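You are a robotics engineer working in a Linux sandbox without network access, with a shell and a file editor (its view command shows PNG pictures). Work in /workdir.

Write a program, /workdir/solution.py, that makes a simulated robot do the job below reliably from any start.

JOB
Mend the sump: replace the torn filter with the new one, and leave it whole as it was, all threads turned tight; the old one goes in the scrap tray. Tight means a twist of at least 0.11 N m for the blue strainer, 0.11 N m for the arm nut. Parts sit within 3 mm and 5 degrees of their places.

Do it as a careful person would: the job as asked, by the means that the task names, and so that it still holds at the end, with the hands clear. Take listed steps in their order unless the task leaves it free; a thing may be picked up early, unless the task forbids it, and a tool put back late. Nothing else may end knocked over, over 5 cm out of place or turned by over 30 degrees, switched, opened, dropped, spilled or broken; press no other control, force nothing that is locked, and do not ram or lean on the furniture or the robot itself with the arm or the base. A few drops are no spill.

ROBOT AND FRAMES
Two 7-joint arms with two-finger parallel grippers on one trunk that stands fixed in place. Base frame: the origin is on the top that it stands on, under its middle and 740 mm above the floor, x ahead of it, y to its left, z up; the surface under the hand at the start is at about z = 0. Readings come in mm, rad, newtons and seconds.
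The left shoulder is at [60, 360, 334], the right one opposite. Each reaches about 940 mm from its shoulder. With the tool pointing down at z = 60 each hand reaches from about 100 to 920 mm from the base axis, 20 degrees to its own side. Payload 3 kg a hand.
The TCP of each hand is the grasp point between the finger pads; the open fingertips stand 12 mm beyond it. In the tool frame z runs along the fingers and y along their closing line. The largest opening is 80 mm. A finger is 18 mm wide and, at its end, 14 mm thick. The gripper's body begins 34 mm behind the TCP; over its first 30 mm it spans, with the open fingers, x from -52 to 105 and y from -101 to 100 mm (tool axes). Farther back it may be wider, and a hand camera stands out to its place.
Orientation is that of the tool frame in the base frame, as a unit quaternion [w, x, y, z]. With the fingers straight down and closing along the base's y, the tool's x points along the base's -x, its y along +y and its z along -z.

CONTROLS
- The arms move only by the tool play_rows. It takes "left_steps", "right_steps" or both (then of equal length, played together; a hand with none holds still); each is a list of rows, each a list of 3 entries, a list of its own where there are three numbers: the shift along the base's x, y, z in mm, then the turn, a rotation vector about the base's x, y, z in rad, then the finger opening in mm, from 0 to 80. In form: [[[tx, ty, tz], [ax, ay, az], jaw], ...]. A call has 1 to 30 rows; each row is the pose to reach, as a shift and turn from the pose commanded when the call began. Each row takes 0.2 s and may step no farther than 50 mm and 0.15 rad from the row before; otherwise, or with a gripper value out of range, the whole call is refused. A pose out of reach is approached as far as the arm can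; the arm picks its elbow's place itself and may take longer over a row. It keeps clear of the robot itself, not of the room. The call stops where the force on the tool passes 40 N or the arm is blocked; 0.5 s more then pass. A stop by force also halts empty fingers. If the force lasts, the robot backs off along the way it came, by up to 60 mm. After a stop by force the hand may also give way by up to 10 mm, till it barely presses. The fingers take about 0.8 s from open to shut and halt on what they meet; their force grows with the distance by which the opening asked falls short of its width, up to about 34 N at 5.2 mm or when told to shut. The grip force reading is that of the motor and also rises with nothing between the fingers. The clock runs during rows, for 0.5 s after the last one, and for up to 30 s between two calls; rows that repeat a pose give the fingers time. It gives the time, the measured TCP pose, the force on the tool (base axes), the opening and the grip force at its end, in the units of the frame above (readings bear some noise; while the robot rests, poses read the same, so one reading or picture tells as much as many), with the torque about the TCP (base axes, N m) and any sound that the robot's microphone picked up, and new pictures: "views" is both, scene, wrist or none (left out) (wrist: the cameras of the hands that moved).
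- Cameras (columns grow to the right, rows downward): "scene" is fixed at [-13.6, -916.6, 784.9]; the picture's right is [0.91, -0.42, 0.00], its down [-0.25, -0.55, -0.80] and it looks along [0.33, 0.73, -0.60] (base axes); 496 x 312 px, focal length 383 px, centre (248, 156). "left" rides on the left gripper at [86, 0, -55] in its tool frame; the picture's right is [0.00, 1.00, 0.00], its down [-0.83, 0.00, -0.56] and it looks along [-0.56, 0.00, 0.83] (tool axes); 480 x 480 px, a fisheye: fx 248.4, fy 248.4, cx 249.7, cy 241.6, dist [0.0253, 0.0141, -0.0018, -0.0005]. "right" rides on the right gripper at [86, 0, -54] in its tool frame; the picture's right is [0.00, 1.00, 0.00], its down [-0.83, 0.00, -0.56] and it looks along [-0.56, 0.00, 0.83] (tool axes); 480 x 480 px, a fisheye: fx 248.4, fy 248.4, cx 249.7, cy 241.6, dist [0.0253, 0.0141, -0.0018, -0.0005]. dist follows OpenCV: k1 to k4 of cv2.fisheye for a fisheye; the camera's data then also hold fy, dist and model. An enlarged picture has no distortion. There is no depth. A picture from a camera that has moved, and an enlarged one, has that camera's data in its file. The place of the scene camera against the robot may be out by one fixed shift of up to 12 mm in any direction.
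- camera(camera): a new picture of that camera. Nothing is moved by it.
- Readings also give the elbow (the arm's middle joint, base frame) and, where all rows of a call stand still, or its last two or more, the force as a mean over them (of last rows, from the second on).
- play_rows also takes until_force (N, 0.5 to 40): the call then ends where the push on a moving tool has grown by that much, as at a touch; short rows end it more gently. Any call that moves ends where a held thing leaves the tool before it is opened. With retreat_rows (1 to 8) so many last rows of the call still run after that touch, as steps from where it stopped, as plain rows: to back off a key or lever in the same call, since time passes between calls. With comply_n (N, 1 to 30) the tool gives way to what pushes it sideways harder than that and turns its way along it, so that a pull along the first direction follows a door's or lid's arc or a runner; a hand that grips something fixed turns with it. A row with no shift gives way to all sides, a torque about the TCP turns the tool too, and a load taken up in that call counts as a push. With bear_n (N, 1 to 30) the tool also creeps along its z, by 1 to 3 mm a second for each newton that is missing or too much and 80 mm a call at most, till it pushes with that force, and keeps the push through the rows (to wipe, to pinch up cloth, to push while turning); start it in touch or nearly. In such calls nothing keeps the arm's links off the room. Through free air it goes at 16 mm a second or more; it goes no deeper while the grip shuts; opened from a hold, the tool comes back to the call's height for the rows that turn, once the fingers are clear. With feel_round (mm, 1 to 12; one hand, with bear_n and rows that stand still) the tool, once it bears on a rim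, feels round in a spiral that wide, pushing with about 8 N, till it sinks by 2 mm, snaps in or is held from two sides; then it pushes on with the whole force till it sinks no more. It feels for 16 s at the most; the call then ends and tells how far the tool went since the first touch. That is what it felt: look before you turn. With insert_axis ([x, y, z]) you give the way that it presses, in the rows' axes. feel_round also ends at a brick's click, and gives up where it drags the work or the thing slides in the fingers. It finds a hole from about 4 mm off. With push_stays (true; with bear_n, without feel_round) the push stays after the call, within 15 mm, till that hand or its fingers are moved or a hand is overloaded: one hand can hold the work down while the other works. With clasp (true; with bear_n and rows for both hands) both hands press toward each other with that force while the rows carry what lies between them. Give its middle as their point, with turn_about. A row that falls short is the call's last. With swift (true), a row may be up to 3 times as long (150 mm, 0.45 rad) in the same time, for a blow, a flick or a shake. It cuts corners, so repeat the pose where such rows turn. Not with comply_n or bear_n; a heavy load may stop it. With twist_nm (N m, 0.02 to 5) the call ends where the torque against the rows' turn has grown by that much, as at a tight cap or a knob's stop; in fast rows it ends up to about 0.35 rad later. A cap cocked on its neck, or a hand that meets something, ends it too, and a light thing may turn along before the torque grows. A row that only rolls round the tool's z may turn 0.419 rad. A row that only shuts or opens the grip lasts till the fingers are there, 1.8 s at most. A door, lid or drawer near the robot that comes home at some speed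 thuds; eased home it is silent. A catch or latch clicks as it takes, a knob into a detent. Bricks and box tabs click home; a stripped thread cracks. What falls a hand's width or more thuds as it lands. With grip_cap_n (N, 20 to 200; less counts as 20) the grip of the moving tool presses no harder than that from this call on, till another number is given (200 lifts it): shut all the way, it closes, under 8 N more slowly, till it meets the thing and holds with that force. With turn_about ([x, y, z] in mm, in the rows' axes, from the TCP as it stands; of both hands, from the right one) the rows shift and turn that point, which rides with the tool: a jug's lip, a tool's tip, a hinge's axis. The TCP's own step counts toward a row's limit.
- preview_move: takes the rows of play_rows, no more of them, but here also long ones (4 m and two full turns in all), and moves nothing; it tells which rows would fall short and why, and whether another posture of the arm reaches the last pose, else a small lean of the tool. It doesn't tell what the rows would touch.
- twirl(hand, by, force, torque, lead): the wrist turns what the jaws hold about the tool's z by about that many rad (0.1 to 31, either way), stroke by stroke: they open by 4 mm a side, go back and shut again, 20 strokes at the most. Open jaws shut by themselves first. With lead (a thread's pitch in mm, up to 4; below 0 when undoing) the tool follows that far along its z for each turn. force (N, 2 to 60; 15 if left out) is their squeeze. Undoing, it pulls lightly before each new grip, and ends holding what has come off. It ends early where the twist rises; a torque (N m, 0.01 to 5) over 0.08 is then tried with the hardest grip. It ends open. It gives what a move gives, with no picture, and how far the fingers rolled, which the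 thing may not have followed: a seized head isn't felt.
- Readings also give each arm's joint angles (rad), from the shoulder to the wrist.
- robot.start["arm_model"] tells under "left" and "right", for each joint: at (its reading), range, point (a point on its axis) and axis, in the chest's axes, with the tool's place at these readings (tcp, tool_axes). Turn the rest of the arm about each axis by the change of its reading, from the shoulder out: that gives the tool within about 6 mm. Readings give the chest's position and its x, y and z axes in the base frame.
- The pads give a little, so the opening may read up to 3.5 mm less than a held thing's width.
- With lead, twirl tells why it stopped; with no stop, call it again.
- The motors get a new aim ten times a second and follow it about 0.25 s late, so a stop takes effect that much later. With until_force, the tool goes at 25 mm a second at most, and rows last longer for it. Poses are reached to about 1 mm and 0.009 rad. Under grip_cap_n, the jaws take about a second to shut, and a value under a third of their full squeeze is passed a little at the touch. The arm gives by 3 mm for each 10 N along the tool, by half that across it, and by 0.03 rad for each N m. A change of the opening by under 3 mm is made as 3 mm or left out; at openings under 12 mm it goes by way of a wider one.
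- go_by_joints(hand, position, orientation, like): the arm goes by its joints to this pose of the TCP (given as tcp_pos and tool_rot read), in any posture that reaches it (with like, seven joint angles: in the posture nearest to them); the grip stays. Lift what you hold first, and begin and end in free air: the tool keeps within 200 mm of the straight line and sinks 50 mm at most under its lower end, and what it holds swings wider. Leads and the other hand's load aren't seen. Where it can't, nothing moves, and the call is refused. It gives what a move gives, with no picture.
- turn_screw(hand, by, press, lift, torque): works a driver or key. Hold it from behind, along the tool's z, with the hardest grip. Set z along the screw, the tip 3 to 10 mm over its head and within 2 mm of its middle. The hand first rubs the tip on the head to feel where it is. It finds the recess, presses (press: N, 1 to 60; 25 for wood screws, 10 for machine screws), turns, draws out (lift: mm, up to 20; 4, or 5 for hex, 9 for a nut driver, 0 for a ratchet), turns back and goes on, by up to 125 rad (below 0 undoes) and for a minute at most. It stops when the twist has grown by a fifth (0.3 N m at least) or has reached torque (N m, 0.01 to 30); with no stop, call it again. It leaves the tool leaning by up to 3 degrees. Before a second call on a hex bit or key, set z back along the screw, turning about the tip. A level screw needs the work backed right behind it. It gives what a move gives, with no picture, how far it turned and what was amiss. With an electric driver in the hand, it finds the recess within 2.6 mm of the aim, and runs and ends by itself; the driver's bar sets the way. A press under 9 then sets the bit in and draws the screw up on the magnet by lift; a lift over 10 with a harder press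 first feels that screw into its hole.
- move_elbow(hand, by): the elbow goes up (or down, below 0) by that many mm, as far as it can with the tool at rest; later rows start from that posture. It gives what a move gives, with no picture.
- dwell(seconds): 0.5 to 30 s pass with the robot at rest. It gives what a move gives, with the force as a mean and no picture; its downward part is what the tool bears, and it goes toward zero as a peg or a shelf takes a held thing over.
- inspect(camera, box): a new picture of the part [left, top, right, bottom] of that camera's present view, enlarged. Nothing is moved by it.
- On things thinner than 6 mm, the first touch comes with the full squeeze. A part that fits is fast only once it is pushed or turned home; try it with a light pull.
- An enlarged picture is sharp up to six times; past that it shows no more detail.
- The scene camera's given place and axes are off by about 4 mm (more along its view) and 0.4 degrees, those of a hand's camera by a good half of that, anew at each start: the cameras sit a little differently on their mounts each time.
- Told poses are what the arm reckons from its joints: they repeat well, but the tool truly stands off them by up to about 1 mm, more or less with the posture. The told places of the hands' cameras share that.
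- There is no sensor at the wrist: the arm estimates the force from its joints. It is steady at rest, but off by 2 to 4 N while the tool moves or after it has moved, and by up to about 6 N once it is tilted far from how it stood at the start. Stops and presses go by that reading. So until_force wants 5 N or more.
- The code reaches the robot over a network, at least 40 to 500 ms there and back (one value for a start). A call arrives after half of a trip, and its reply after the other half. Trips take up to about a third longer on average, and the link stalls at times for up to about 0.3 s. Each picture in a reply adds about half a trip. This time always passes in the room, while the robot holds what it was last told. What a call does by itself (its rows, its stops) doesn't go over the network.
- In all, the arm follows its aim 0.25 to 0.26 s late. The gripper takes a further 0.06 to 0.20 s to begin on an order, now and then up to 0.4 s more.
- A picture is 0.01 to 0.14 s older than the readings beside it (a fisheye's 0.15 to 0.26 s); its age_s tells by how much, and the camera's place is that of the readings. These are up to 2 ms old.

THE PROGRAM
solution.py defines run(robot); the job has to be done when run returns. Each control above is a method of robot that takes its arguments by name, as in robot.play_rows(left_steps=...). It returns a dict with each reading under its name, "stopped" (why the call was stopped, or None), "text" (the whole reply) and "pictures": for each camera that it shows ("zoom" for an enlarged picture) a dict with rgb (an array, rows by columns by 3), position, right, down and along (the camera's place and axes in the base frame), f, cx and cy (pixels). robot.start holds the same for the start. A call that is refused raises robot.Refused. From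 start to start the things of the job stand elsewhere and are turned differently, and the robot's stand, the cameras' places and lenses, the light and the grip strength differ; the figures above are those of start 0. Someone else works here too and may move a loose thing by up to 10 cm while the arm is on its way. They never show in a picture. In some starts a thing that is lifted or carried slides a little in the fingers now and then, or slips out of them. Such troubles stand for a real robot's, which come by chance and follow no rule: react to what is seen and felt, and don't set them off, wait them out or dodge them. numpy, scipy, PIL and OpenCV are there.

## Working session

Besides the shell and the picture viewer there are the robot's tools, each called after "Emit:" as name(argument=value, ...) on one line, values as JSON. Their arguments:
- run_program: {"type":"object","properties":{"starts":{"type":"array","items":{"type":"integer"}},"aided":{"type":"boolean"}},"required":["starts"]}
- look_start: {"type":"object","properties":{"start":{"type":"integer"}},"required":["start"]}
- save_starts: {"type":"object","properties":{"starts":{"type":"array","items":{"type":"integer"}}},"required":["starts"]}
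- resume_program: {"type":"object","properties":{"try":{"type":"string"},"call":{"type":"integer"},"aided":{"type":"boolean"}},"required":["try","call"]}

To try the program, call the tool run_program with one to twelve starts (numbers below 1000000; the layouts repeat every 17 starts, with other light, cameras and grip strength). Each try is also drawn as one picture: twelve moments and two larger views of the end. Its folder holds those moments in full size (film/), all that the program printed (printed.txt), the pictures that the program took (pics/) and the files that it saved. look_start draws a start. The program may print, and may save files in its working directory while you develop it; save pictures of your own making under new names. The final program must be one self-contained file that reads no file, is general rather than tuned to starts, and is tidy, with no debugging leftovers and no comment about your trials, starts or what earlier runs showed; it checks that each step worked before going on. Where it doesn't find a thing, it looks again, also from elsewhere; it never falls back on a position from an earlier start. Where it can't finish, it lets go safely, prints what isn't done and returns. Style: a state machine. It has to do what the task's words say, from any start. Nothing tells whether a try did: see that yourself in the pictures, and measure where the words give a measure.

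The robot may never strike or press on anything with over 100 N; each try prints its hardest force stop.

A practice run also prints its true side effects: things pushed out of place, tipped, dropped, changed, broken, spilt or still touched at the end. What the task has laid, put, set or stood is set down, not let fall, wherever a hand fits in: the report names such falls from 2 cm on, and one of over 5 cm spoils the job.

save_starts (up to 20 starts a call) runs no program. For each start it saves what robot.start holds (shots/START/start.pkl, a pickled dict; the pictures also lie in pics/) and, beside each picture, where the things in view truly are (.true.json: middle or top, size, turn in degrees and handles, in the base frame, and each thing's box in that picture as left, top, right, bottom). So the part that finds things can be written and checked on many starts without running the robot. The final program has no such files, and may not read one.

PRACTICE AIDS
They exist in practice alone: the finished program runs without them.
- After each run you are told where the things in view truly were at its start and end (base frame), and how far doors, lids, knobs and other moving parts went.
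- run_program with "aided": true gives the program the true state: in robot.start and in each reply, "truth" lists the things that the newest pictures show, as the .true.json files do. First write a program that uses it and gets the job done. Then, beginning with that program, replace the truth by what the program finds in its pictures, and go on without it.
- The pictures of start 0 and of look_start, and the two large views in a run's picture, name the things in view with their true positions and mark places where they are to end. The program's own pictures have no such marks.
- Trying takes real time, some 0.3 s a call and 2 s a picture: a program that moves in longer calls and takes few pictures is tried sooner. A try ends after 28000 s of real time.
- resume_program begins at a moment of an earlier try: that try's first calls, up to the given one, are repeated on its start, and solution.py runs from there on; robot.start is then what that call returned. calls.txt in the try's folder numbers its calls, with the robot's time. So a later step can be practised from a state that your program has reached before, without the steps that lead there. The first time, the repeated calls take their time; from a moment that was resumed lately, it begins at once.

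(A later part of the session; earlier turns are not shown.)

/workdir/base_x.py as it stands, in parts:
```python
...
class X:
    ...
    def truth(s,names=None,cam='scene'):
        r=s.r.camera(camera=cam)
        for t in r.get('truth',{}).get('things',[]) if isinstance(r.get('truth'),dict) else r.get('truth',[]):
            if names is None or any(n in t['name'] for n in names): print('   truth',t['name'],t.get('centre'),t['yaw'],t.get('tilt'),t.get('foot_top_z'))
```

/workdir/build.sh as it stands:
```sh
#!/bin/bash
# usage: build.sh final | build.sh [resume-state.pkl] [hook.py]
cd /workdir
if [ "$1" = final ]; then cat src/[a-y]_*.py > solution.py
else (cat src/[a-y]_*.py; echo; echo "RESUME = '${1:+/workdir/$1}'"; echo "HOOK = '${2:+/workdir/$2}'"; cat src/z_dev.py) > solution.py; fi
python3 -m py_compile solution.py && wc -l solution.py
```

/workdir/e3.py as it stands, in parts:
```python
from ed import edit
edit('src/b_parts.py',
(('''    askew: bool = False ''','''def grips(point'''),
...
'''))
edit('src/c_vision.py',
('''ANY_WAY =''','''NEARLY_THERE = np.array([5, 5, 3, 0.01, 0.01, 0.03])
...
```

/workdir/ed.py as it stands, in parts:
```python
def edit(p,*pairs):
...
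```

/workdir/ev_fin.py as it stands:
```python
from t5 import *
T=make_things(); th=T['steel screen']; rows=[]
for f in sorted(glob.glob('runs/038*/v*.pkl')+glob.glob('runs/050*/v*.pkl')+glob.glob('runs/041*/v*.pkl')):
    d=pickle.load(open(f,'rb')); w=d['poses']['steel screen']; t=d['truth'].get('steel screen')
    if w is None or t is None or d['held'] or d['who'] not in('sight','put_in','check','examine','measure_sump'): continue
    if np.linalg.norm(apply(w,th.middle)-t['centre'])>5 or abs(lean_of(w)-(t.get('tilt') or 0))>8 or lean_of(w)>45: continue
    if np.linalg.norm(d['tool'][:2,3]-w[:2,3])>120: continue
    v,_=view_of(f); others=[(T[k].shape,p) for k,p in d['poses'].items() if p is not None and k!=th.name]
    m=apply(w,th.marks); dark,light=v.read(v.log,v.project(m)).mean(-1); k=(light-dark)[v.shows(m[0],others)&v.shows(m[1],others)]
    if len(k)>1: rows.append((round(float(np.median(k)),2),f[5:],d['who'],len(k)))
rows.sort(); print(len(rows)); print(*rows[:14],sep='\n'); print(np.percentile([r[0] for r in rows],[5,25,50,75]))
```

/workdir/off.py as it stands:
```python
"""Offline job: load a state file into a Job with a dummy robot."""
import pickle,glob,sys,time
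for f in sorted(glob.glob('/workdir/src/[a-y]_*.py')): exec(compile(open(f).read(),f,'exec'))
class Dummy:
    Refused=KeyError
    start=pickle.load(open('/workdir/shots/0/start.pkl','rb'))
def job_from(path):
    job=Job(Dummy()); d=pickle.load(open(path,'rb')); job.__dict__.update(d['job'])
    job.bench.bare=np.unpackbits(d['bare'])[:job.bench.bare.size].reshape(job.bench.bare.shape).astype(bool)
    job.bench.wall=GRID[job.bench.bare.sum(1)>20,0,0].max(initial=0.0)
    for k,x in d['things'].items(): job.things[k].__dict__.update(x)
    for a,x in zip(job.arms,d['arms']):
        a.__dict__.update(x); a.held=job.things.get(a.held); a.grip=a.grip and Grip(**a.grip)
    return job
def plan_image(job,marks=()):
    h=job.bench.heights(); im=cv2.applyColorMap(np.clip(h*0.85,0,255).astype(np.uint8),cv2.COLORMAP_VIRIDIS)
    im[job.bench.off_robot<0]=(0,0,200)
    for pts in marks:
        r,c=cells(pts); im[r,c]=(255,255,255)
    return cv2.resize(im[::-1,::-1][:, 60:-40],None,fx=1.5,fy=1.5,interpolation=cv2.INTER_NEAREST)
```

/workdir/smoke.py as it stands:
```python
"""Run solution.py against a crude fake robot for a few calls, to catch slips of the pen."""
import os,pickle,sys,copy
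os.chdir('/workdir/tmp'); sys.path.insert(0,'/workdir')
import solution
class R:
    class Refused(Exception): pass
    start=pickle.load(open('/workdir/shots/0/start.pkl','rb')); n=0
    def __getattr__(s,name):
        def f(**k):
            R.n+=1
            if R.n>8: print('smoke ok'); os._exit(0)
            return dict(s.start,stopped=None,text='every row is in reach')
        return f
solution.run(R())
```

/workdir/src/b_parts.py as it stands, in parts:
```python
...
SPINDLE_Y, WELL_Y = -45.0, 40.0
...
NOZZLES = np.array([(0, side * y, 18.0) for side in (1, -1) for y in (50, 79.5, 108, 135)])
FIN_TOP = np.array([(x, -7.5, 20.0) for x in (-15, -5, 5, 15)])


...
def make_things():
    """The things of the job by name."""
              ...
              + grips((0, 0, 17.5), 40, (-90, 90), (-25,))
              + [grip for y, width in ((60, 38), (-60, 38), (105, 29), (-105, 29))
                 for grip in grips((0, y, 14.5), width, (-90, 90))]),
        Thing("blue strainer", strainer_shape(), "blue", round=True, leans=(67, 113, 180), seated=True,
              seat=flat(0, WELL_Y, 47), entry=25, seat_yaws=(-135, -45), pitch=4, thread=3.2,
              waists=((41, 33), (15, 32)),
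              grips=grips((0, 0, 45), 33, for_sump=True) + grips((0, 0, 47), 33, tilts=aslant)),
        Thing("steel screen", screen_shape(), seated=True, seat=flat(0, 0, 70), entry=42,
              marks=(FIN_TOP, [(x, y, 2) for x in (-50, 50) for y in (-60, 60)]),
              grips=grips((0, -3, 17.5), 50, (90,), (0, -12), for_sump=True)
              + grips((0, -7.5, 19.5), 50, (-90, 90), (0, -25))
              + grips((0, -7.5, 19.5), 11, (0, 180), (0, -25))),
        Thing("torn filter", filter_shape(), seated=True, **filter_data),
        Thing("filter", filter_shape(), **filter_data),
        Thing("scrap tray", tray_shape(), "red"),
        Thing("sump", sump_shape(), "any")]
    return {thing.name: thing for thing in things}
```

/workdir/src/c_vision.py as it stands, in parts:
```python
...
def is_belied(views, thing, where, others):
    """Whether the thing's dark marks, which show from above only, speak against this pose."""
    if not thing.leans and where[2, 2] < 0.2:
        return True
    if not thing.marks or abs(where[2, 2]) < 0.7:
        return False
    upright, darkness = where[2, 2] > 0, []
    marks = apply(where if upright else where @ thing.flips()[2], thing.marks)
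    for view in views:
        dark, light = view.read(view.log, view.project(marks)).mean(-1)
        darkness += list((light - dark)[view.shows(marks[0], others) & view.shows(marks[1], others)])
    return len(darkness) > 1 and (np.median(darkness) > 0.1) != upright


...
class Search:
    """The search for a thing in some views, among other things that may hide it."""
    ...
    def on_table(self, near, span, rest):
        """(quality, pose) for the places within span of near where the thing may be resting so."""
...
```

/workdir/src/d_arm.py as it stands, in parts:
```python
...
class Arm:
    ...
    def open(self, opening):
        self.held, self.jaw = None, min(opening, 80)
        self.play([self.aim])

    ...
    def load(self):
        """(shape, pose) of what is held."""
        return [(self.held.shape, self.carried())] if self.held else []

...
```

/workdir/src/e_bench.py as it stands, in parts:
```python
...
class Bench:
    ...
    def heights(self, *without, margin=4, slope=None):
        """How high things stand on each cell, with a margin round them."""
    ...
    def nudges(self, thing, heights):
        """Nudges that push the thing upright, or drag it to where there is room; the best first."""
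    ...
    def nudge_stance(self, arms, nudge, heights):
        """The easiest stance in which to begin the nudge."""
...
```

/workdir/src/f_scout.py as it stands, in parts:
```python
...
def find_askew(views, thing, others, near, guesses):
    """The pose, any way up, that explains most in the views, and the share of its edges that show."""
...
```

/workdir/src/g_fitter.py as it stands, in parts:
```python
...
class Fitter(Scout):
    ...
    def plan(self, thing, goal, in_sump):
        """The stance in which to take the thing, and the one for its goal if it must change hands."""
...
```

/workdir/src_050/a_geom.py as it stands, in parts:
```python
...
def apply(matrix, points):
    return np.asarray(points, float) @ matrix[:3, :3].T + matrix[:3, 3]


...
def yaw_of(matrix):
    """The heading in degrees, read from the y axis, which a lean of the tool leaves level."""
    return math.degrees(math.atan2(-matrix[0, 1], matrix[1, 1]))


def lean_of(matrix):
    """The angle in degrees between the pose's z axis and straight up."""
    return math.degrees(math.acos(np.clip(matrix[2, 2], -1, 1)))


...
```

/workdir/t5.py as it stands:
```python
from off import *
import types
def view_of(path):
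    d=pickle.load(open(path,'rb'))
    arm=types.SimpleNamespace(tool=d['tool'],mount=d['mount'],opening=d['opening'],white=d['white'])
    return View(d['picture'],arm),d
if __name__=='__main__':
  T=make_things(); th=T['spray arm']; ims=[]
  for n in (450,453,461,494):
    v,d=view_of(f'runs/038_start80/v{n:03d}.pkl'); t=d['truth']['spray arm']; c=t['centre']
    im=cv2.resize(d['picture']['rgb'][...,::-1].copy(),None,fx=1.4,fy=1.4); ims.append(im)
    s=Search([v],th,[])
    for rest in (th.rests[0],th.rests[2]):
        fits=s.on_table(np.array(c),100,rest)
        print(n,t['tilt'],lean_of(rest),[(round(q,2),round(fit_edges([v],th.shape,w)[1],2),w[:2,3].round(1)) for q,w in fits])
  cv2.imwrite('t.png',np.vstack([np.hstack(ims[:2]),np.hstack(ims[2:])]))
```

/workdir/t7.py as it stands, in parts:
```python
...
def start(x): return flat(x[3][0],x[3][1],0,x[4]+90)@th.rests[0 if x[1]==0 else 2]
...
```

```bash
cd /workdir && cat > e1.py <<'E'
from ed import edit
edit('src/b_parts.py',
('''FIN_TOP = np.array([(x, -7.5, 20.0) for x in (-15, -5, 5, 15)])
''',''),
('marks=(FIN_TOP, [(x, y, 2) for x in (-50, 50) for y in (-60, 60)]),','marks=([(-12, -7.5, 20), (12, -7.5, 20)], [(-22, WELL_Y, 2), (22, WELL_Y, 2)]),'))
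edit('src/c_vision.py',('len(darkness) > 1 and','len(darkness) > 2 and'))
E
python3 e1.py; cat > ev_multi.py <<'E'
from t5 import *
import re
T=make_things()
runs=sys.argv[1:]
for run in runs:
    fs=sorted(glob.glob(f'runs/{run}/v*.pkl')); ds=[]
    for f in fs:
        d=pickle.load(open(f,'rb')); ds.append((f,d['who'],int(f[-7:-4])))
    triples=[ds[k:k+3] for k in range(len(ds)-2) if all(x[1]=='examine' for x in ds[k:k+3]) and ds[k+2][2]-ds[k][2]<=7]
    done=-99; cnt=0
    for tr in triples:
        if tr[0][2]<done+40 or cnt>=2: continue
        done=tr[2][2]; cnt+=1
        vs=[view_of(x[0]) for x in tr]; views=[v for v,_ in vs]; d=vs[-1][1]; truth={}
        for _,x in vs: truth.update(x['truth'])
        near=np.mean([v.tool[:3,3] for v in views],0); lost=d['state'][5:]
        for name in ('arm nut','spray arm','blue strainer','steel screen','filter','torn filter'):
            t=truth.get(name)
            if t is None or name in d['seated']: continue
            c=np.array(t['centre'])
            if name!=lost and (np.linalg.norm(c[:2]-near[:2])>260 or c[2]>35): continue
            th=T[name]; others=[(T[k].shape,p) for k,p in d['poses'].items() if p is not None and k!=name]
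            s=Search(views,th,others,T['scrap tray'].shape); t0=time.time()
            fits=sorted([f for rest in th.rests for f in s.on_table(near,200 if name==lost else 260,rest)],key=lambda f:-f[0])
            good=[(q,w) for q,w in fits if np.linalg.norm(apply(w,th.middle)-c)<10]; bad=[(q,w) for q,w in fits if np.linalg.norm(apply(w,th.middle)-c)>=10]
            sh=lambda l:'-' if not l else f'{l[0][0]:.2f} l{lean_of(l[0][1]):.0f} {apply(l[0][1],th.middle).round()}'
            print(run,tr[0][2],name,'LOST'*(name==lost),c,'t',t.get('tilt'),'| good',sh(good),'| bad',sh(bad),f'{time.time()-t0:.0f}s',flush=True)
E
(timeout 560 python3 ev_multi.py 050_start10{0,1,2,5,6} > o1.txt 2>&1 &  timeout 560 python3 ev_multi.py 050_start10{7,8,9} 050_start110 041_start{86,90,92,96,98} > o2.txt 2>&1; wait); cat o1.txt o2.txt | cut -c5-170
```

```text
start100 217 arm nut  [ 444. -205.   11.] t 0 | good 1.73 l0 [ 443. -206.   10.] | bad 0.00 l0 [ 522. -114.   10.] 2s
start100 217 spray arm  [230. 150.  11.] t 0 | good 1.69 l0 [230. 149.  11.] | bad 1.19 l90 [242. 143.  21.] 2s
start100 217 blue strainer  [ 350. -270.   25.] t 0 | good 1.74 l0 [ 348. -270.   25.] | bad 0.00 l67 [ 348. -280.   22.] 2s
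start100 217 steel screen LOST [369. -51.  84.] t 3 | good - | bad 0.00 l0 [567. -45.  10.] 0s
start100 217 filter  [ 164. -166.   29.] t 0 | good 1.80 l0 [ 163. -166.   28.] | bad 1.03 l90 [ 142. -169.   24.] 2s
start100 273 arm nut  [ 444. -205.   11.] t 0 | good - | bad - 0s
start100 273 spray arm  [230. 150.  11.] t 0 | good 1.71 l0 [231. 149.  11.] | bad 0.00 l90 [233. 155.  21.] 2s
start100 273 blue strainer  [ 350. -270.   25.] t 0 | good 1.34 l0 [ 349. -269.   25.] | bad 1.09 l67 [ 348. -280.   22.] 2s
start100 273 steel screen LOST [ 453. -177.   73.] t 44 | good - | bad - 0s
start100 273 filter  [ 164. -166.   29.] t 0 | good 1.79 l0 [ 164. -166.   28.] | bad 0.00 l90 [ 168. -155.   24.] 1s
start101 319 spray arm  [ 382. -208.   14.] t 171 | good 1.51 l180 [ 383. -211.   11.] | bad 0.97 l90 [470.  60.  21.] 2s
start101 319 filter LOST [330.   3.  73.] t 90 | good - | bad 0.87 l90 [505. -57.  24.] 1s
start101 373 arm nut  [350. 190.  11.] t 0 | good 1.79 l0 [351. 191.  10.] | bad 0.00 l90 [496. -71.  15.] 1s
start101 373 spray arm  [ 382. -208.   14.] t 171 | good 1.44 l180 [ 383. -210.   11.] | bad 0.98 l90 [471.  62.  21.] 3s
start101 373 filter LOST [335.  -6.  73.] t 90 | good - | bad - 0s
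start102 138 arm nut LOST [364. -41.  84.] t 0 | good - | bad 0.00 l0 [498. -23.  10.] 1s
start102 372 spray arm  [232. 170.  11.] t 0 | good 1.76 l0 [231. 171.  11.] | bad 1.38 l90 [233. 158.  21.] 3s
start102 372 blue strainer  [ 331. -251.   25.] t 0 | good 1.77 l0 [ 329. -249.   25.] | bad - 2s
start102 372 steel screen LOST [321. -50.  99.] t 19 | good - | bad 1.09 l0 [541.  63.  10.] 1s
start105 155 arm nut  [230.  50.  11.] t 0 | good 1.74 l0 [229.  50.  10.] | bad - 1s
start105 155 spray arm LOST [337. -78.  94.] t 97 | good - | bad 0.97 l90 [494.  74.  21.] 2s
start105 155 filter  [ 245. -350.   29.] t 0 | good 1.90 l0 [ 246. -350.   28.] | bad 0.00 l90 [ 256. -344.   24.] 1s
start105 220 arm nut  [230.  50.  11.] t 0 | good 1.74 l0 [229.  50.  10.] | bad - 1s
start105 220 spray arm LOST [347. -89.  98.] t 44 | good - | bad 0.00 l0 [ 288. -180.   11.] 2s
start106 159 arm nut  [ 491. -170.   11.] t 0 | good 1.74 l0 [ 491. -170.   10.] | bad 0.00 l0 [507. -17.  10.] 2s
start106 159 spray arm LOST [ 403. -149.   32.] t 90 | good - | bad 0.89 l90 [ 398. -145.   21.] 5s
start106 159 filter  [ 279. -256.   29.] t 0 | good 1.76 l0 [ 279. -256.   28.] | bad 0.88 l90 [511.  -6.  24.] 2s
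start106 211 arm nut  [ 491. -170.   11.] t 0 | good 1.80 l0 [ 491. -170.   10.] | bad 0.00 l0 [511. -16.  10.] 2s
start106 211 spray arm LOST [ 403. -149.   32.] t 90 | good - | bad 1.01 l90 [496. 117.  21.] 6s
start106 211 filter  [ 279. -256.   29.] t 0 | good 1.88 l0 [ 278. -255.   28.] | bad 0.88 l90 [516.  -4.  24.] 2s
start107 159 spray arm LOST [ 364. -130.   93.] t 91 | good - | bad 0.00 l0 [507. 146.  11.] 2s
start107 159 filter  [ 416. -254.   29.] t 0 | good 1.82 l0 [ 414. -254.   28.] | bad - 1s
start107 214 spray arm LOST [ 364. -130.   93.] t 91 | good - | bad 0.00 l0 [410.  20.  11.] 2s
start107 214 filter  [ 416. -254.   29.] t 0 | good 1.77 l0 [ 415. -254.   28.] | bad 1.06 l0 [ 12. -28.  28.] 3s
start108 138 arm nut LOST [ 359. -130.   84.] t 0 | good - | bad 0.00 l0 [591.  64.  10.] 1s
start108 138 filter  [ 254. -283.   29.] t 0 | good 1.80 l0 [ 254. -281.   28.] | bad 0.00 l90 [ 249. -297.   24.] 2s
start108 199 arm nut LOST [ 364. -129.   84.] t 0 | good - | bad 0.00 l90 [596.  60.  15.] 1s
start108 199 filter  [ 254. -283.   29.] t 0 | good 1.77 l0 [ 254. -280.   28.] | bad 0.00 l90 [ 240. -292.   24.] 2s
start109 315 arm nut  [250.   9.  11.] t 0 | good 1.72 l0 [251.   9.  10.] | bad 0.00 l0 [555. -65.  10.] 1s
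start109 315 spray arm  [271.  90.  11.] t 0 | good 1.74 l0 [272.  89.  11.] | bad 1.26 l90 [273.  77.  21.] 4s
start109 315 blue strainer  [ 530. -191.   25.] t 0 | good 1.77 l0 [ 530. -191.   25.] | bad - 2s
start109 315 filter LOST [ 367. -160.   61.] t 133 | good - | bad 0.88 l90 [557. -49.  24.] 1s
start109 369 arm nut  [250.   9.  11.] t 0 | good 1.72 l0 [251.   9.  10.] | bad 0.00 l90 [558. -68.  15.] 1s
start109 369 blue strainer  [ 530. -191.   25.] t 0 | good 1.80 l0 [ 530. -191.   25.] | bad - 2s
start109 369 filter LOST [ 368. -159.   62.] t 130 | good - | bad 0.95 l90 [559. -49.  24.] 1s
start110 199 blue strainer LOST [325.  20.  98.] t 0 | good - | bad - 0s
start110 402 arm nut  [ 429. -251.   11.] t 0 | good 1.69 l0 [ 429. -253.   10.] | bad 0.00 l0 [603.  36.  10.] 2s
start110 402 steel screen LOST [ 460. -121.   17.] t 6 | good 1.43 l0 [ 459. -123.   10.] | bad 0.00 l0 [533.  91.  10.] 1s
start86 621 arm nut LOST [ 369. -104.  140.] t 0 | good - | bad 0.00 l0 [531. -82.  10.] 1s
start86 677 arm nut LOST [ 369. -104.  140.] t 0 | good - | bad - 0s
start90 142 arm nut LOST [315. -10. 134.] t 6 | good - | bad 0.00 l0 [506.  11.  10.] 1s
start90 142 filter  [ 416. -254.   29.] t 0 | good 1.94 l0 [ 416. -255.   28.] | bad 1.27 l90 [ 421. -261.   24.] 2s
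start90 230 spray arm  [249. 170.  11.] t 0 | good 1.66 l0 [247. 169.  11.] | bad 1.34 l90 [247. 155.  21.] 4s
start90 230 blue strainer  [ 311. -269.   25.] t 0 | good 1.75 l0 [ 309. -270.   25.] | bad 0.00 l67 [ 304. -276.   22.] 2s
start90 230 steel screen LOST [320. -50.  99.] t 19 | good - | bad 1.03 l0 [553.  94.  10.] 0s
start90 230 filter  [ 416. -254.   29.] t 0 | good 1.89 l0 [ 415. -254.   28.] | bad 0.80 l90 [513.  24.  24.] 2s
start92 337 blue strainer  [ 530. -190.   25.] t 0 | good 1.72 l0 [ 530. -190.   25.] | bad - 2s
start92 337 steel screen LOST [ 425. -377.   19.] t 7 | good 1.47 l0 [ 423. -376.   10.] | bad 1.21 l0 [ 442. -327.   10.] 1s
start92 407 steel screen LOST [ 499. -298.   18.] t 7 | good 1.53 l0 [ 497. -298.   10.] | bad 0.00 l0 [ 461. -332.   10.] 1s
start96 222 blue strainer  [330. 150.  25.] t 0 | good 1.76 l0 [331. 151.  25.] | bad 0.00 l67 [335. 158.  22.] 2s
start96 222 steel screen LOST [319. -50. 102.] t 22 | good - | bad 1.09 l0 [486. 168.  10.] 1s
start96 268 blue strainer  [330. 150.  25.] t 0 | good 1.75 l0 [330. 151.  25.] | bad - 2s
start96 268 torn filter LOST [312.  -2.  66.] t 120 | good - | bad 0.00 l90 [455.  88.  24.] 1s
start98 138 arm nut LOST [  67. -248.   16.] t 86 | good - | bad - 0s
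start98 138 filter  [ 192. -229.   29.] t 0 | good 1.84 l0 [ 192. -228.   28.] | bad 0.00 l90 [ 176. -233.   24.] 2s
start98 212 steel screen LOST [ 658. -273.   10.] t 169 | good - | bad 1.02 l0 [550. -37.  10.] 1s
start98 212 filter  [ 192. -229.   29.] t 0 | good 1.85 l0 [ 191. -229.   28.] | bad 0.00 l0 [ 627. -338.   28.] 3s
```

```bash
cd /workdir && sed -i "s/not in('sight','put_in','check','examine','measure_sump')/not in('examine','check')/" ev_fin.py && python3 ev_fin.py | tail -16 | cut -c1-80 | sed -n '1,5p;16p'; cat > t12.py <<'E'
from t5 import *
T=make_things(); th=T['steel screen']
# empty sump taken for the screen?
for run,ns in (('041_start98',(255,258,261)),('041_start98',(311,314,317)),('050_start100',(254,257,260))):
    fs=[f for f in sorted(glob.glob(f'runs/{run}/v*.pkl')) if ns[0]-2<=int(f[-7:-4])<=ns[-1]]
    vs=[view_of(f) for f in fs]; views=[v for v,_ in vs]; d=vs[-1][1]
    others=[(T[k].shape,p) for k,p in d['poses'].items() if p is not None and k!=th.name]
    seat=d['poses']['sump']@th.seat; t0=time.time()
    w,s=find_askew(views,th,others,seat[:3,3],[seat]); print(run,len(views),is_belied(views,th,seat,others),apply(w,th.middle).round(),round(lean_of(w)),round(s,2),d['truth']['steel screen']['centre'],round(time.time()-t0))
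for run,n in (('050_start109',339),('050_start100',588),('050_start101',325),('050_start108',466)):
    j=job_from(f'runs/{run}/state{n}.pkl'); th=j.things['filter']
    try: t,g=j.plan(th,None,False); print(run,'grip',t.arm.side,t.tool[:3,3].round(),round(yaw_of(t.tool)),round(180-lean_of(t.tool)),t.grip.askew,t.unsure,round(t.cost,2))
    except Trouble as e: print(run,e)
    h=j.bench.heights(th,slope=1.6); n=next(j.bench.nudges(th,h)); st=j.bench.nudge_stance(j.arms,n,h); print('   ',apply(th.pose,th.middle).round(),n.start.round(),n.shift.round(),st.tool is not None)
E
python3 t12.py
```

```text
14
(0.31, '050_start107/v869.pkl', 'examine', 2)
(0.43, '050_start110/v199.pkl', 'examine', 2)
(0.47, '050_start110/v202.pkl', 'examine', 2)
(0.48, '050_start107/v866.pkl', 'examine', 2)
[0.388  0.4825 0.655  0.8025]
041_start98 3 True [ 376. -188.   83.] 16 0.42 [658.0, -273.0, 10.0] 22
041_start98 3 True [ 378. -190.   47.] 26 0.38 [658.0, -273.0, 10.0] 19
050_start100 3 True [375. -55.  87.] 5 0.52 [453.0, -177.0, 73.0] 19
050_start109 no hand can get at the filter
    [ 368. -160.   62.] [ 327. -160.   81.] [50. -0. -0.] True
050_start100 grip left [370. -10.  77.] -45 20 False False 0.7
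    [372. -11.  71.] [404. -44.  79.] [-35.  35.  -0.] True
050_start101 no hand can get at the filter
    [331.   3.  73.] [306.  43.  80.] [ 25. -43.  -0.] True
050_start108 no hand can get at the filter
    [322. -10.  61.] [364.  -8.  80.] [-50.  -0.  -0.] True
```

```bash
cd /workdir && (echo "SALT=3; MOST=3; CHANCE=0.4; ONLY=()"; cat drops2.py) > hook.py && ./build.sh "" hook.py && python3 -u smoke.py | tail -3; rm -f o1.txt o2.txt
```

```text
2229 solution.py
smoke ok
```

Emit:
run_program(starts=[100,101,102,105,106,107,108,109,110,114,120,122], aided=true)

```text
start 100: the program ran to its end; ended at 3062 s after 1189 calls; force stops 1, the hardest at 40 N; side effects: none; picture: runs/052_start100/film.png
truly, at the start (base frame, mm): filter middle [164.0, -166.0, 29.0], turned -148.0 degrees; steel screen middle [370.0, -50.0, 81.0], turned -90.0 degrees; spray arm middle [370.0, -95.0, 123.0], turned -90.0 degrees; blue strainer middle [370.0, -10.0, 72.0], turned -90.0 degrees; arm nut middle [370.0, -95.0, 146.0], turned -90.0 degrees; scrap tray top [348.0, -432.0, 4.0], turned -93.0 degrees; sump leaflet middle [595.0, 90.0, 133.0], turned -86.0 degrees; scrap tray middle [348.0, -432.0, 14.0], turned -93.0 degrees
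truly, at the end (base frame, mm): filter middle [164.0, -166.0, 29.0], turned -148.0 degrees; steel screen middle [485.0, -113.0, 33.0], turned -87.0 degrees; spray arm middle [411.0, -270.0, 11.0], turned 180.0 degrees; blue strainer middle [410.0, 370.0, 25.0], turned -179.0 degrees; arm nut middle [238.0, -8.0, 11.0], turned -154.0 degrees; torn filter middle [369.0, -11.0, 41.0], turned -107.0 degrees; scrap tray top [348.0, -432.0, 4.0], turned -93.0 degrees
@134 TAKE_OFF arm nut: Trouble: the arm nut slipped in the left hand.
@218 TAKE_OFF steel screen: Trouble: the steel screen slipped in the right hand.
@292 SET_RIGHT steel screen: Trouble: no hand can get at the steel screen.
@292 NUDGE steel screen: Trouble: not even a fingertip can shift the steel screen.
@366 SET_RIGHT steel screen: Trouble: the fingers met something on their way down to the steel screen.
@444 SET_RIGHT steel screen: Trouble: the fingers met something on their way down to the steel screen.
@683 SET_RIGHT steel screen: Trouble: no hand can get at the steel screen.
@1031 SET_RIGHT steel screen: Trouble: the steel screen isn't where it was.
@1185 SET_RIGHT steel screen: Trouble: the fingers didn't get hold of the steel screen.
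@1186 RECOVER : Giving up: can't find the steel screen.
@1189 RECOVER : Not in place: torn filter, filter, steel screen, blue strainer, spray arm, arm nut

start 101: the program ran to its end; ended at 1488 s after 630 calls; force stops 0; side effects: none; picture: runs/052_start101/film.png
truly, at the start (base frame, mm): filter middle [145.0, -252.0, 29.0], turned 92.0 degrees; steel screen middle [320.0, -50.0, 81.0], turned -90.0 degrees; spray arm middle [320.0, -95.0, 123.0], turned -90.0 degrees; blue strainer middle [320.0, -10.0, 72.0], turned -90.0 degrees; arm nut middle [320.0, -95.0, 146.0], turned -90.0 degrees; scrap tray top [468.0, -386.0, 4.0], turned -58.0 degrees; sump leaflet middle [550.0, 134.0, 133.0], turned -81.0 degrees; scrap tray middle [468.0, -386.0, 14.0], turned -58.0 degrees
truly, at the end (base frame, mm): filter middle [437.0, 38.0, 23.0], turned -80.0 degrees; steel screen middle [351.0, -570.0, 11.0], turned 165.0 degrees; spray arm middle [475.0, -240.0, 11.0], turned -149.0 degrees; blue strainer middle [291.0, -252.0, 25.0], turned 111.0 degrees; arm nut middle [350.0, 190.0, 11.0], turned 4.0 degrees; torn filter middle [492.0, -399.0, 33.0], turned -85.0 degrees; scrap tray top [491.0, -398.0, 4.0], turned -54.0 degrees
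@155 TAKE_OFF spray arm: Trouble: the spray arm slipped in the right hand.
@195 TAKE_OFF blue strainer: Trouble: the blue strainer slipped in the left hand.
@268 SCRAP torn filter: Trouble: the torn filter slipped in the right hand.
@357 PUT_IN filter: Trouble: the filter slipped in the left hand.
@366 SET_RIGHT filter: Trouble: no hand can get at the filter.
@366 NUDGE filter: Trouble: not even a fingertip can shift the filter.
@391 SET_RIGHT filter: Trouble: the fingers met something on their way down to the filter.
@414 SET_RIGHT filter: Trouble: the fingers met something on their way down to the filter.
@627 RECOVER : Giving up: can't find the filter.
@630 RECOVER : Not in place: filter, steel screen, blue strainer, spray arm, arm nut

start 102: the program ran to its end; ended at 1408 s after 724 calls; force stops 0; side effects: none; picture: runs/052_start102/film.png
truly, at the start (base frame, mm): filter middle [252.0, -309.0, 29.0], turned 118.0 degrees; steel screen middle [320.0, -50.0, 81.0], turned -90.0 degrees; spray arm middle [320.0, -95.0, 123.0], turned -90.0 degrees; blue strainer middle [320.0, -10.0, 72.0], turned -90.0 degrees; arm nut middle [320.0, -95.0, 146.0], turned -90.0 degrees; scrap tray top [361.0, -405.0, 4.0], turned -95.0 degrees; sump leaflet middle [564.0, 181.0, 133.0], turned -84.0 degrees; scrap tray middle [361.0, -405.0, 14.0], turned -95.0 degrees
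truly, at the end (base frame, mm): steel screen middle [320.0, -50.0, 81.0], turned -90.0 degrees; spray arm middle [320.0, -95.0, 123.0], turned -90.0 degrees; blue strainer middle [320.0, -10.0, 72.0], turned -81.0 degrees; arm nut middle [320.0, -95.0, 146.0], turned -114.0 degrees; torn filter middle [362.0, -405.0, 33.0], turned -112.0 degrees; scrap tray top [361.0, -405.0, 4.0], turned -95.0 degrees; sump leaflet middle [564.0, 182.0, 133.0], turned -84.0 degrees
@138 TAKE_OFF arm nut: Trouble: the arm nut slipped in the right hand.
@159 TAKE_OFF spray arm: Trouble: the spray arm slipped in the right hand.
@238 SCRAP torn filter: Trouble: the torn filter slipped in the left hand.
@337 PUT_IN filter: Trouble: the filter slipped in the left hand.
@489 PUT_IN blue strainer: The blue strainer is tight: it bore 0.42 N m.
@706 PUT_IN arm nut: The arm nut is tight: it bore 0.51 N m.
@724 CHECK : The sump is mended.

start 105: the program ran to its end; ended at 1636 s after 763 calls; force stops 0; side effects: none; picture: runs/052_start105/film.png
truly, at the start (base frame, mm): filter middle [245.0, -350.0, 29.0], turned 87.0 degrees; steel screen middle [370.0, -150.0, 81.0], turned -90.0 degrees; spray arm middle [370.0, -195.0, 123.0], turned -90.0 degrees; blue strainer middle [370.0, -110.0, 72.0], turned -90.0 degrees; arm nut middle [370.0, -195.0, 146.0], turned -90.0 degrees; scrap tray top [523.0, -362.0, 4.0], turned -125.0 degrees; scrap tray middle [523.0, -362.0, 14.0], turned -125.0 degrees; sump leaflet middle [586.0, 138.0, 133.0], turned -90.0 degrees
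truly, at the end (base frame, mm): steel screen middle [370.0, -150.0, 81.0], turned -90.0 degrees; spray arm middle [370.0, -195.0, 123.0], turned -90.0 degrees; blue strainer middle [370.0, -110.0, 72.0], turned 11.0 degrees; arm nut middle [370.0, -195.0, 146.0], turned -53.0 degrees; torn filter middle [524.0, -365.0, 33.0], turned -20.0 degrees; scrap tray top [523.0, -362.0, 4.0], turned -125.0 degrees; sump leaflet middle [586.0, 138.0, 133.0], turned -90.0 degrees; scrap tray middle [523.0, -362.0, 14.0], turned -125.0 degrees
@151 TAKE_OFF spray arm: Trouble: the spray arm slipped in the left hand.
@177 SET_RIGHT spray arm: Trouble: the spray arm slipped in the right hand.
@319 PUT_IN filter: Trouble: the filter slipped in the right hand.
@396 PUT_IN filter: Trouble: the filter slipped in the left hand.
@555 PUT_IN blue strainer: The blue strainer is tight: it bore 0.55 N m.
@574 PUT_IN spray arm: Trouble: the spray arm slipped in the left hand.
@584 SET_RIGHT spray arm: Trouble: no hand can get at the spray arm.
@741 PUT_IN arm nut: The arm nut is tight: it bore 0.84 N m.
@763 CHECK : The sump is mended.

start 106: the program ran to its end; ended at 1650 s after 710 calls; force stops 0; side effects: dw torn was dropped, not set down; picture: runs/052_start106/film.png
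truly, at the start (base frame, mm): filter middle [279.0, -256.0, 29.0], turned -67.0 degrees; steel screen middle [320.0, -50.0, 81.0], turned -90.0 degrees; spray arm middle [320.0, -95.0, 123.0], turned -90.0 degrees; blue strainer middle [320.0, -10.0, 72.0], turned -90.0 degrees; arm nut middle [320.0, -95.0, 146.0], turned -90.0 degrees; scrap tray top [506.0, -351.0, 4.0], turned -92.0 degrees; sump leaflet middle [582.0, 182.0, 133.0], turned -87.0 degrees; scrap tray middle [506.0, -351.0, 14.0], turned -92.0 degrees
truly, at the end (base frame, mm): filter middle [279.0, -256.0, 29.0], turned -67.0 degrees; steel screen middle [510.0, -551.0, 11.0], turned 180.0 degrees; spray arm middle [387.0, -318.0, 11.0], turned -103.0 degrees; blue strainer middle [392.0, 270.0, 25.0], turned -60.0 degrees; arm nut middle [486.0, -160.0, 11.0], turned -60.0 degrees; torn filter middle [285.0, -317.0, 23.0], turned 143.0 degrees; scrap tray top [232.0, -465.0, 4.0], turned 41.0 degrees
@155 TAKE_OFF spray arm: Trouble: the spray arm slipped in the right hand.
@165 TURN_OVER spray arm: Trouble: no hand can get at the spray arm.
@295 SCRAP torn filter: Trouble: the torn filter slipped in the right hand.
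@304 SET_RIGHT torn filter: Trouble: no hand can get at the torn filter.
@322 SET_RIGHT torn filter: Trouble: no hand can get at the torn filter.
@352 SET_RIGHT torn filter: Trouble: the torn filter isn't where it was.
@387 SET_RIGHT torn filter: Trouble: the fingers met something on their way down to the torn filter.
@412 SET_RIGHT torn filter: Trouble: the torn filter has slid in the fingers.
@417 RECOVER : Trouble: the torn filter didn't come to stand.
@426 RECOVER : Trouble: there is no clear way for the right hand.
@432 RECOVER : Trouble: the torn filter didn't come to stand.
@704 RECOVER : Giving up: can't free the hands.
@710 RECOVER : Not in place: torn filter, filter, steel screen, blue strainer, spray arm, arm nut

start 107: the program ran to its end; ended at 1239 s after 690 calls; force stops 0; side effects: none; picture: runs/052_start107/film.png
truly, at the start (base frame, mm): filter middle [416.0, -254.0, 29.0], turned 156.0 degrees; steel screen middle [320.0, -50.0, 81.0], turned -90.0 degrees; spray arm middle [320.0, -95.0, 123.0], turned -90.0 degrees; blue strainer middle [320.0, -10.0, 72.0], turned -90.0 degrees; arm nut middle [320.0, -95.0, 146.0], turned -90.0 degrees; scrap tray top [298.0, -420.0, 4.0], turned -121.0 degrees; sump leaflet middle [585.0, 210.0, 133.0], turned -88.0 degrees; scrap tray middle [298.0, -420.0, 14.0], turned -121.0 degrees
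truly, at the end (base frame, mm): steel screen middle [320.0, -50.0, 81.0], turned -90.0 degrees; spray arm middle [320.0, -94.0, 123.0], turned -90.0 degrees; blue strainer middle [320.0, -10.0, 72.0], turned -80.0 degrees; arm nut middle [320.0, -95.0, 146.0], turned 14.0 degrees; torn filter middle [298.0, -422.0, 33.0], turned -131.0 degrees; scrap tray top [298.0, -420.0, 4.0], turned -121.0 degrees; sump leaflet middle [585.0, 210.0, 133.0], turned -88.0 degrees
@155 TAKE_OFF spray arm: Trouble: the spray arm slipped in the right hand.
@293 PUT_IN filter: Trouble: the filter slipped in the left hand.
@398 PUT_IN steel screen: Trouble: the steel screen slipped in the right hand.
@476 PUT_IN blue strainer: Trouble: the blue strainer doesn't go into its seat.
@531 PUT_IN blue strainer: The blue strainer is tight: it bore 0.59 N m.
@672 PUT_IN arm nut: The arm nut is tight: it bore 0.74 N m.
@690 CHECK : The sump is mended.

start 108: the program ran to its end; ended at 1409 s after 658 calls; force stops 0; side effects: none; picture: runs/052_start108/film.png
truly, at the start (base frame, mm): filter middle [254.0, -283.0, 29.0], turned -134.0 degrees; steel screen middle [320.0, -50.0, 81.0], turned -90.0 degrees; spray arm middle [320.0, -95.0, 123.0], turned -90.0 degrees; blue strainer middle [320.0, -10.0, 72.0], turned -90.0 degrees; arm nut middle [320.0, -95.0, 146.0], turned -90.0 degrees; scrap tray top [407.0, -386.0, 4.0], turned -61.0 degrees; sump leaflet middle [526.0, 269.0, 133.0], turned -91.0 degrees; scrap tray middle [407.0, -386.0, 14.0], turned -61.0 degrees
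truly, at the end (base frame, mm): 
@214 TAKE_OFF steel screen: Trouble: the steel screen slipped in the right hand.
@288 SCRAP torn filter: Trouble: the torn filter slipped in the right hand.
@395 PUT_IN steel screen: Trouble: the steel screen slipped in the right hand.
@405 TURN_OVER steel screen: Trouble: no hand can get at the steel screen.
@522 PUT_IN blue strainer: The blue strainer is tight: it bore 0.38 N m.
@640 PUT_IN arm nut: The arm nut is tight: it bore 0.21 N m.
@658 CHECK : The sump is mended.

start 109: the program ran to its end; ended at 1707 s after 809 calls; force stops 0; side effects: none; picture: runs/052_start109/film.png
truly, at the start (base frame, mm): filter middle [235.0, -485.0, 29.0], turned 67.0 degrees; steel screen middle [370.0, -200.0, 81.0], turned -90.0 degrees; spray arm middle [370.0, -245.0, 123.0], turned -90.0 degrees; blue strainer middle [370.0, -160.0, 72.0], turned -90.0 degrees; arm nut middle [370.0, -245.0, 146.0], turned -90.0 degrees; scrap tray top [479.0, -492.0, 4.0], turned -106.0 degrees; scrap tray middle [479.0, -492.0, 14.0], turned -106.0 degrees; sump leaflet middle [577.0, 149.0, 133.0], turned -72.0 degrees
truly, at the end (base frame, mm): steel screen middle [370.0, -200.0, 81.0], turned -90.0 degrees; spray arm middle [370.0, -246.0, 123.0], turned 90.0 degrees; blue strainer middle [370.0, -160.0, 72.0], turned -150.0 degrees; arm nut middle [370.0, -245.0, 146.0], turned 3.0 degrees; torn filter middle [482.0, -493.0, 33.0], turned -162.0 degrees; scrap tray top [479.0, -492.0, 4.0], turned -106.0 degrees; sump leaflet middle [577.0, 149.0, 133.0], turned -72.0 degrees
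@305 PUT_IN filter: Trouble: the filter slipped in the left hand.
@402 PUT_IN steel screen: Trouble: the steel screen slipped in the right hand.
@481 PUT_IN blue strainer: Trouble: the blue strainer doesn't lie as it seemed to.
@596 PUT_IN blue strainer: The blue strainer is tight: it bore 0.48 N m.
@617 PUT_IN spray arm: Trouble: the spray arm slipped in the left hand.
@627 TURN_OVER spray arm: Trouble: no hand can get at the spray arm.
@648 PUT_IN spray arm: Trouble: no hand can get at the spray arm.
@787 PUT_IN arm nut: The arm nut is tight: it bore 0.47 N m.
@809 CHECK : The sump is mended.

start 110: the program ran to its end; ended at 3604 s after 1369 calls; force stops 0; side effects: none; picture: runs/052_start110/film.png
truly, at the start (base frame, mm): filter middle [266.0, -239.0, 29.0], turned 58.0 degrees; steel screen middle [320.0, -50.0, 81.0], turned -90.0 degrees; spray arm middle [320.0, -95.0, 123.0], turned -90.0 degrees; blue strainer middle [320.0, -10.0, 72.0], turned -90.0 degrees; arm nut middle [320.0, -95.0, 146.0], turned -90.0 degrees; scrap tray top [404.0, -423.0, 4.0], turned -67.0 degrees; scrap tray middle [404.0, -423.0, 14.0], turned -67.0 degrees; sump leaflet middle [536.0, 243.0, 133.0], turned -92.0 degrees
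truly, at the end (base frame, mm): filter middle [320.0, -9.0, 41.0], turned -56.0 degrees; steel screen middle [515.0, -129.0, 10.0], turned -103.0 degrees; spray arm middle [571.0, -389.0, 11.0], turned -90.0 degrees; blue strainer middle [350.0, 170.0, 25.0], turned -64.0 degrees; arm nut middle [430.0, -251.0, 11.0], turned -129.0 degrees; torn filter middle [405.0, -424.0, 33.0], turned -130.0 degrees; scrap tray top [404.0, -423.0, 4.0], turned -67.0 degrees
@220 TAKE_OFF steel screen: Trouble: the steel screen didn't come to stand.
@225 RECOVER : Trouble: the steel screen has slid in the fingers.
@308 PUT_IN filter: Trouble: the filter slipped in the left hand.
@389 PUT_IN steel screen: Trouble: the steel screen slipped in the right hand.
@438 PUT_IN steel screen: Trouble: the steel screen slipped in the right hand.
@513 SET_RIGHT steel screen: Trouble: no hand can get at the steel screen.
@606 SET_RIGHT steel screen: Trouble: no hand can get at the steel screen.
@699 SET_RIGHT steel screen: Trouble: the fingers didn't get hold of the steel screen.
@867 SET_RIGHT steel screen: Trouble: the fingers didn't get hold of the steel screen.
@942 NUDGE steel screen: Trouble: not even a fingertip can shift the steel screen.
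@1199 NUDGE steel screen: Trouble: not even a fingertip can shift the steel screen.
@1366 RECOVER : Giving up: can't find the steel screen.
@1369 RECOVER : Not in place: steel screen, blue strainer, spray arm, arm nut

start 114: the program ran to its end; ended at 1207 s after 628 calls; force stops 0; side effects: none; picture: runs/052_start114/film.png
truly, at the start (base frame, mm): filter middle [136.0, -113.0, 29.0], turned 167.0 degrees; steel screen middle [320.0, -50.0, 81.0], turned -90.0 degrees; spray arm middle [320.0, -95.0, 123.0], turned -90.0 degrees; blue strainer middle [320.0, -10.0, 72.0], turned -90.0 degrees; arm nut middle [320.0, -95.0, 146.0], turned -90.0 degrees; scrap tray top [256.0, -371.0, 4.0], turned -87.0 degrees; sump leaflet middle [548.0, 231.0, 133.0], turned -86.0 degrees; scrap tray middle [256.0, -371.0, 14.0], turned -87.0 degrees
truly, at the end (base frame, mm): steel screen middle [320.0, -50.0, 81.0], turned -90.0 degrees; spray arm middle [320.0, -95.0, 123.0], turned -90.0 degrees; blue strainer middle [320.0, -10.0, 72.0], turned -116.0 degrees; arm nut middle [320.0, -95.0, 146.0], turned 15.0 degrees; torn filter middle [258.0, -372.0, 33.0], turned -120.0 degrees; scrap tray top [256.0, -371.0, 4.0], turned -87.0 degrees; sump leaflet middle [548.0, 231.0, 133.0], turned -86.0 degrees
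@154 TAKE_OFF spray arm: Trouble: the spray arm slipped in the right hand.
@233 TAKE_OFF steel screen: Trouble: the steel screen slipped in the right hand.
@379 PUT_IN steel screen: Trouble: the steel screen slipped in the left hand.
@492 PUT_IN blue strainer: The blue strainer is tight: it bore 0.54 N m.
@610 PUT_IN arm nut: The arm nut is tight: it bore 0.67 N m.
@628 CHECK : The sump is mended.

start 120: the program ran to its end; ended at 1445 s after 607 calls; force stops 0; side effects: none; picture: runs/052_start120/film.png
truly, at the start (base frame, mm): filter middle [148.0, -210.0, 29.0], turned 145.0 degrees; steel screen middle [370.0, -100.0, 81.0], turned -90.0 degrees; spray arm middle [370.0, -145.0, 123.0], turned -90.0 degrees; blue strainer middle [370.0, -60.0, 72.0], turned -90.0 degrees; arm nut middle [370.0, -145.0, 146.0], turned -90.0 degrees; scrap tray top [469.0, -356.0, 4.0], turned -59.0 degrees; sump leaflet middle [603.0, 118.0, 133.0], turned -87.0 degrees; scrap tray middle [469.0, -356.0, 14.0], turned -59.0 degrees
truly, at the end (base frame, mm): steel screen middle [369.0, -549.0, 11.0], turned 135.0 degrees; spray arm middle [250.0, 149.0, 11.0], turned -120.0 degrees; arm nut middle [409.0, 230.0, 11.0], turned -6.0 degrees; torn filter middle [361.0, -361.0, 24.0], turned -47.0 degrees; scrap tray top [217.0, -633.0, 4.0], turned -86.0 degrees
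@260 SCRAP torn filter: Trouble: the torn filter slipped in the right hand.
@284 SET_RIGHT torn filter: Trouble: the torn filter didn't come to stand.
@289 RECOVER : Trouble: the torn filter didn't come to stand.
@320 RECOVER : Trouble: there is no clear way for the right hand.
@329 RECOVER : Trouble: there is no clear way for the right hand.
@601 RECOVER : Giving up: can't free the hands.
@607 RECOVER : Not in place: torn filter, filter, steel screen, blue strainer, spray arm, arm nut

start 122: the program ran to its end; ended at 1383 s after 799 calls; force stops 0; side effects: none; picture: runs/052_start122/film.png
truly, at the start (base frame, mm): filter middle [245.0, -350.0, 29.0], turned 87.0 degrees; steel screen middle [370.0, -150.0, 81.0], turned -90.0 degrees; spray arm middle [370.0, -195.0, 123.0], turned -90.0 degrees; blue strainer middle [370.0, -110.0, 72.0], turned -90.0 degrees; arm nut middle [370.0, -195.0, 146.0], turned -90.0 degrees; scrap tray top [523.0, -362.0, 4.0], turned -125.0 degrees; sump leaflet middle [586.0, 138.0, 133.0], turned -90.0 degrees; scrap tray middle [523.0, -362.0, 14.0], turned -125.0 degrees
truly, at the end (base frame, mm): filter middle [370.0, -111.0, 41.0], turned 145.0 degrees; steel screen middle [370.0, -150.0, 81.0], turned -90.0 degrees; spray arm middle [283.0, -2.0, 17.0], turned -162.0 degrees; blue strainer middle [287.0, -418.0, 25.0], turned 4.0 degrees; arm nut middle [230.0, 50.0, 11.0], turned -87.0 degrees; torn filter middle [523.0, -364.0, 33.0], turned -152.0 degrees; scrap tray top [523.0, -362.0, 4.0], turned -125.0 degrees
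@152 TAKE_OFF spray arm: Trouble: the spray arm slipped in the left hand.
@206 TAKE_OFF steel screen: Trouble: the steel screen slipped in the right hand.
@227 TAKE_OFF steel screen: Trouble: the steel screen slipped in the right hand.
@407 PUT_IN blue strainer: Trouble: the blue strainer slipped in the left hand.
@480 PUT_IN blue strainer: Trouble: the blue strainer isn't where it was.
@531 SET_RIGHT blue strainer: Trouble: the blue strainer slipped in the right hand.
@561 SET_RIGHT blue strainer: Trouble: the blue strainer slipped in the right hand.
@785 SET_RIGHT blue strainer: Trouble: the fingers didn't get hold of the blue strainer.
@796 FIND blue strainer: Giving up: can't set the blue strainer upright on the table.
@799 FIND blue strainer: Not in place: blue strainer, spray arm, arm nut
```

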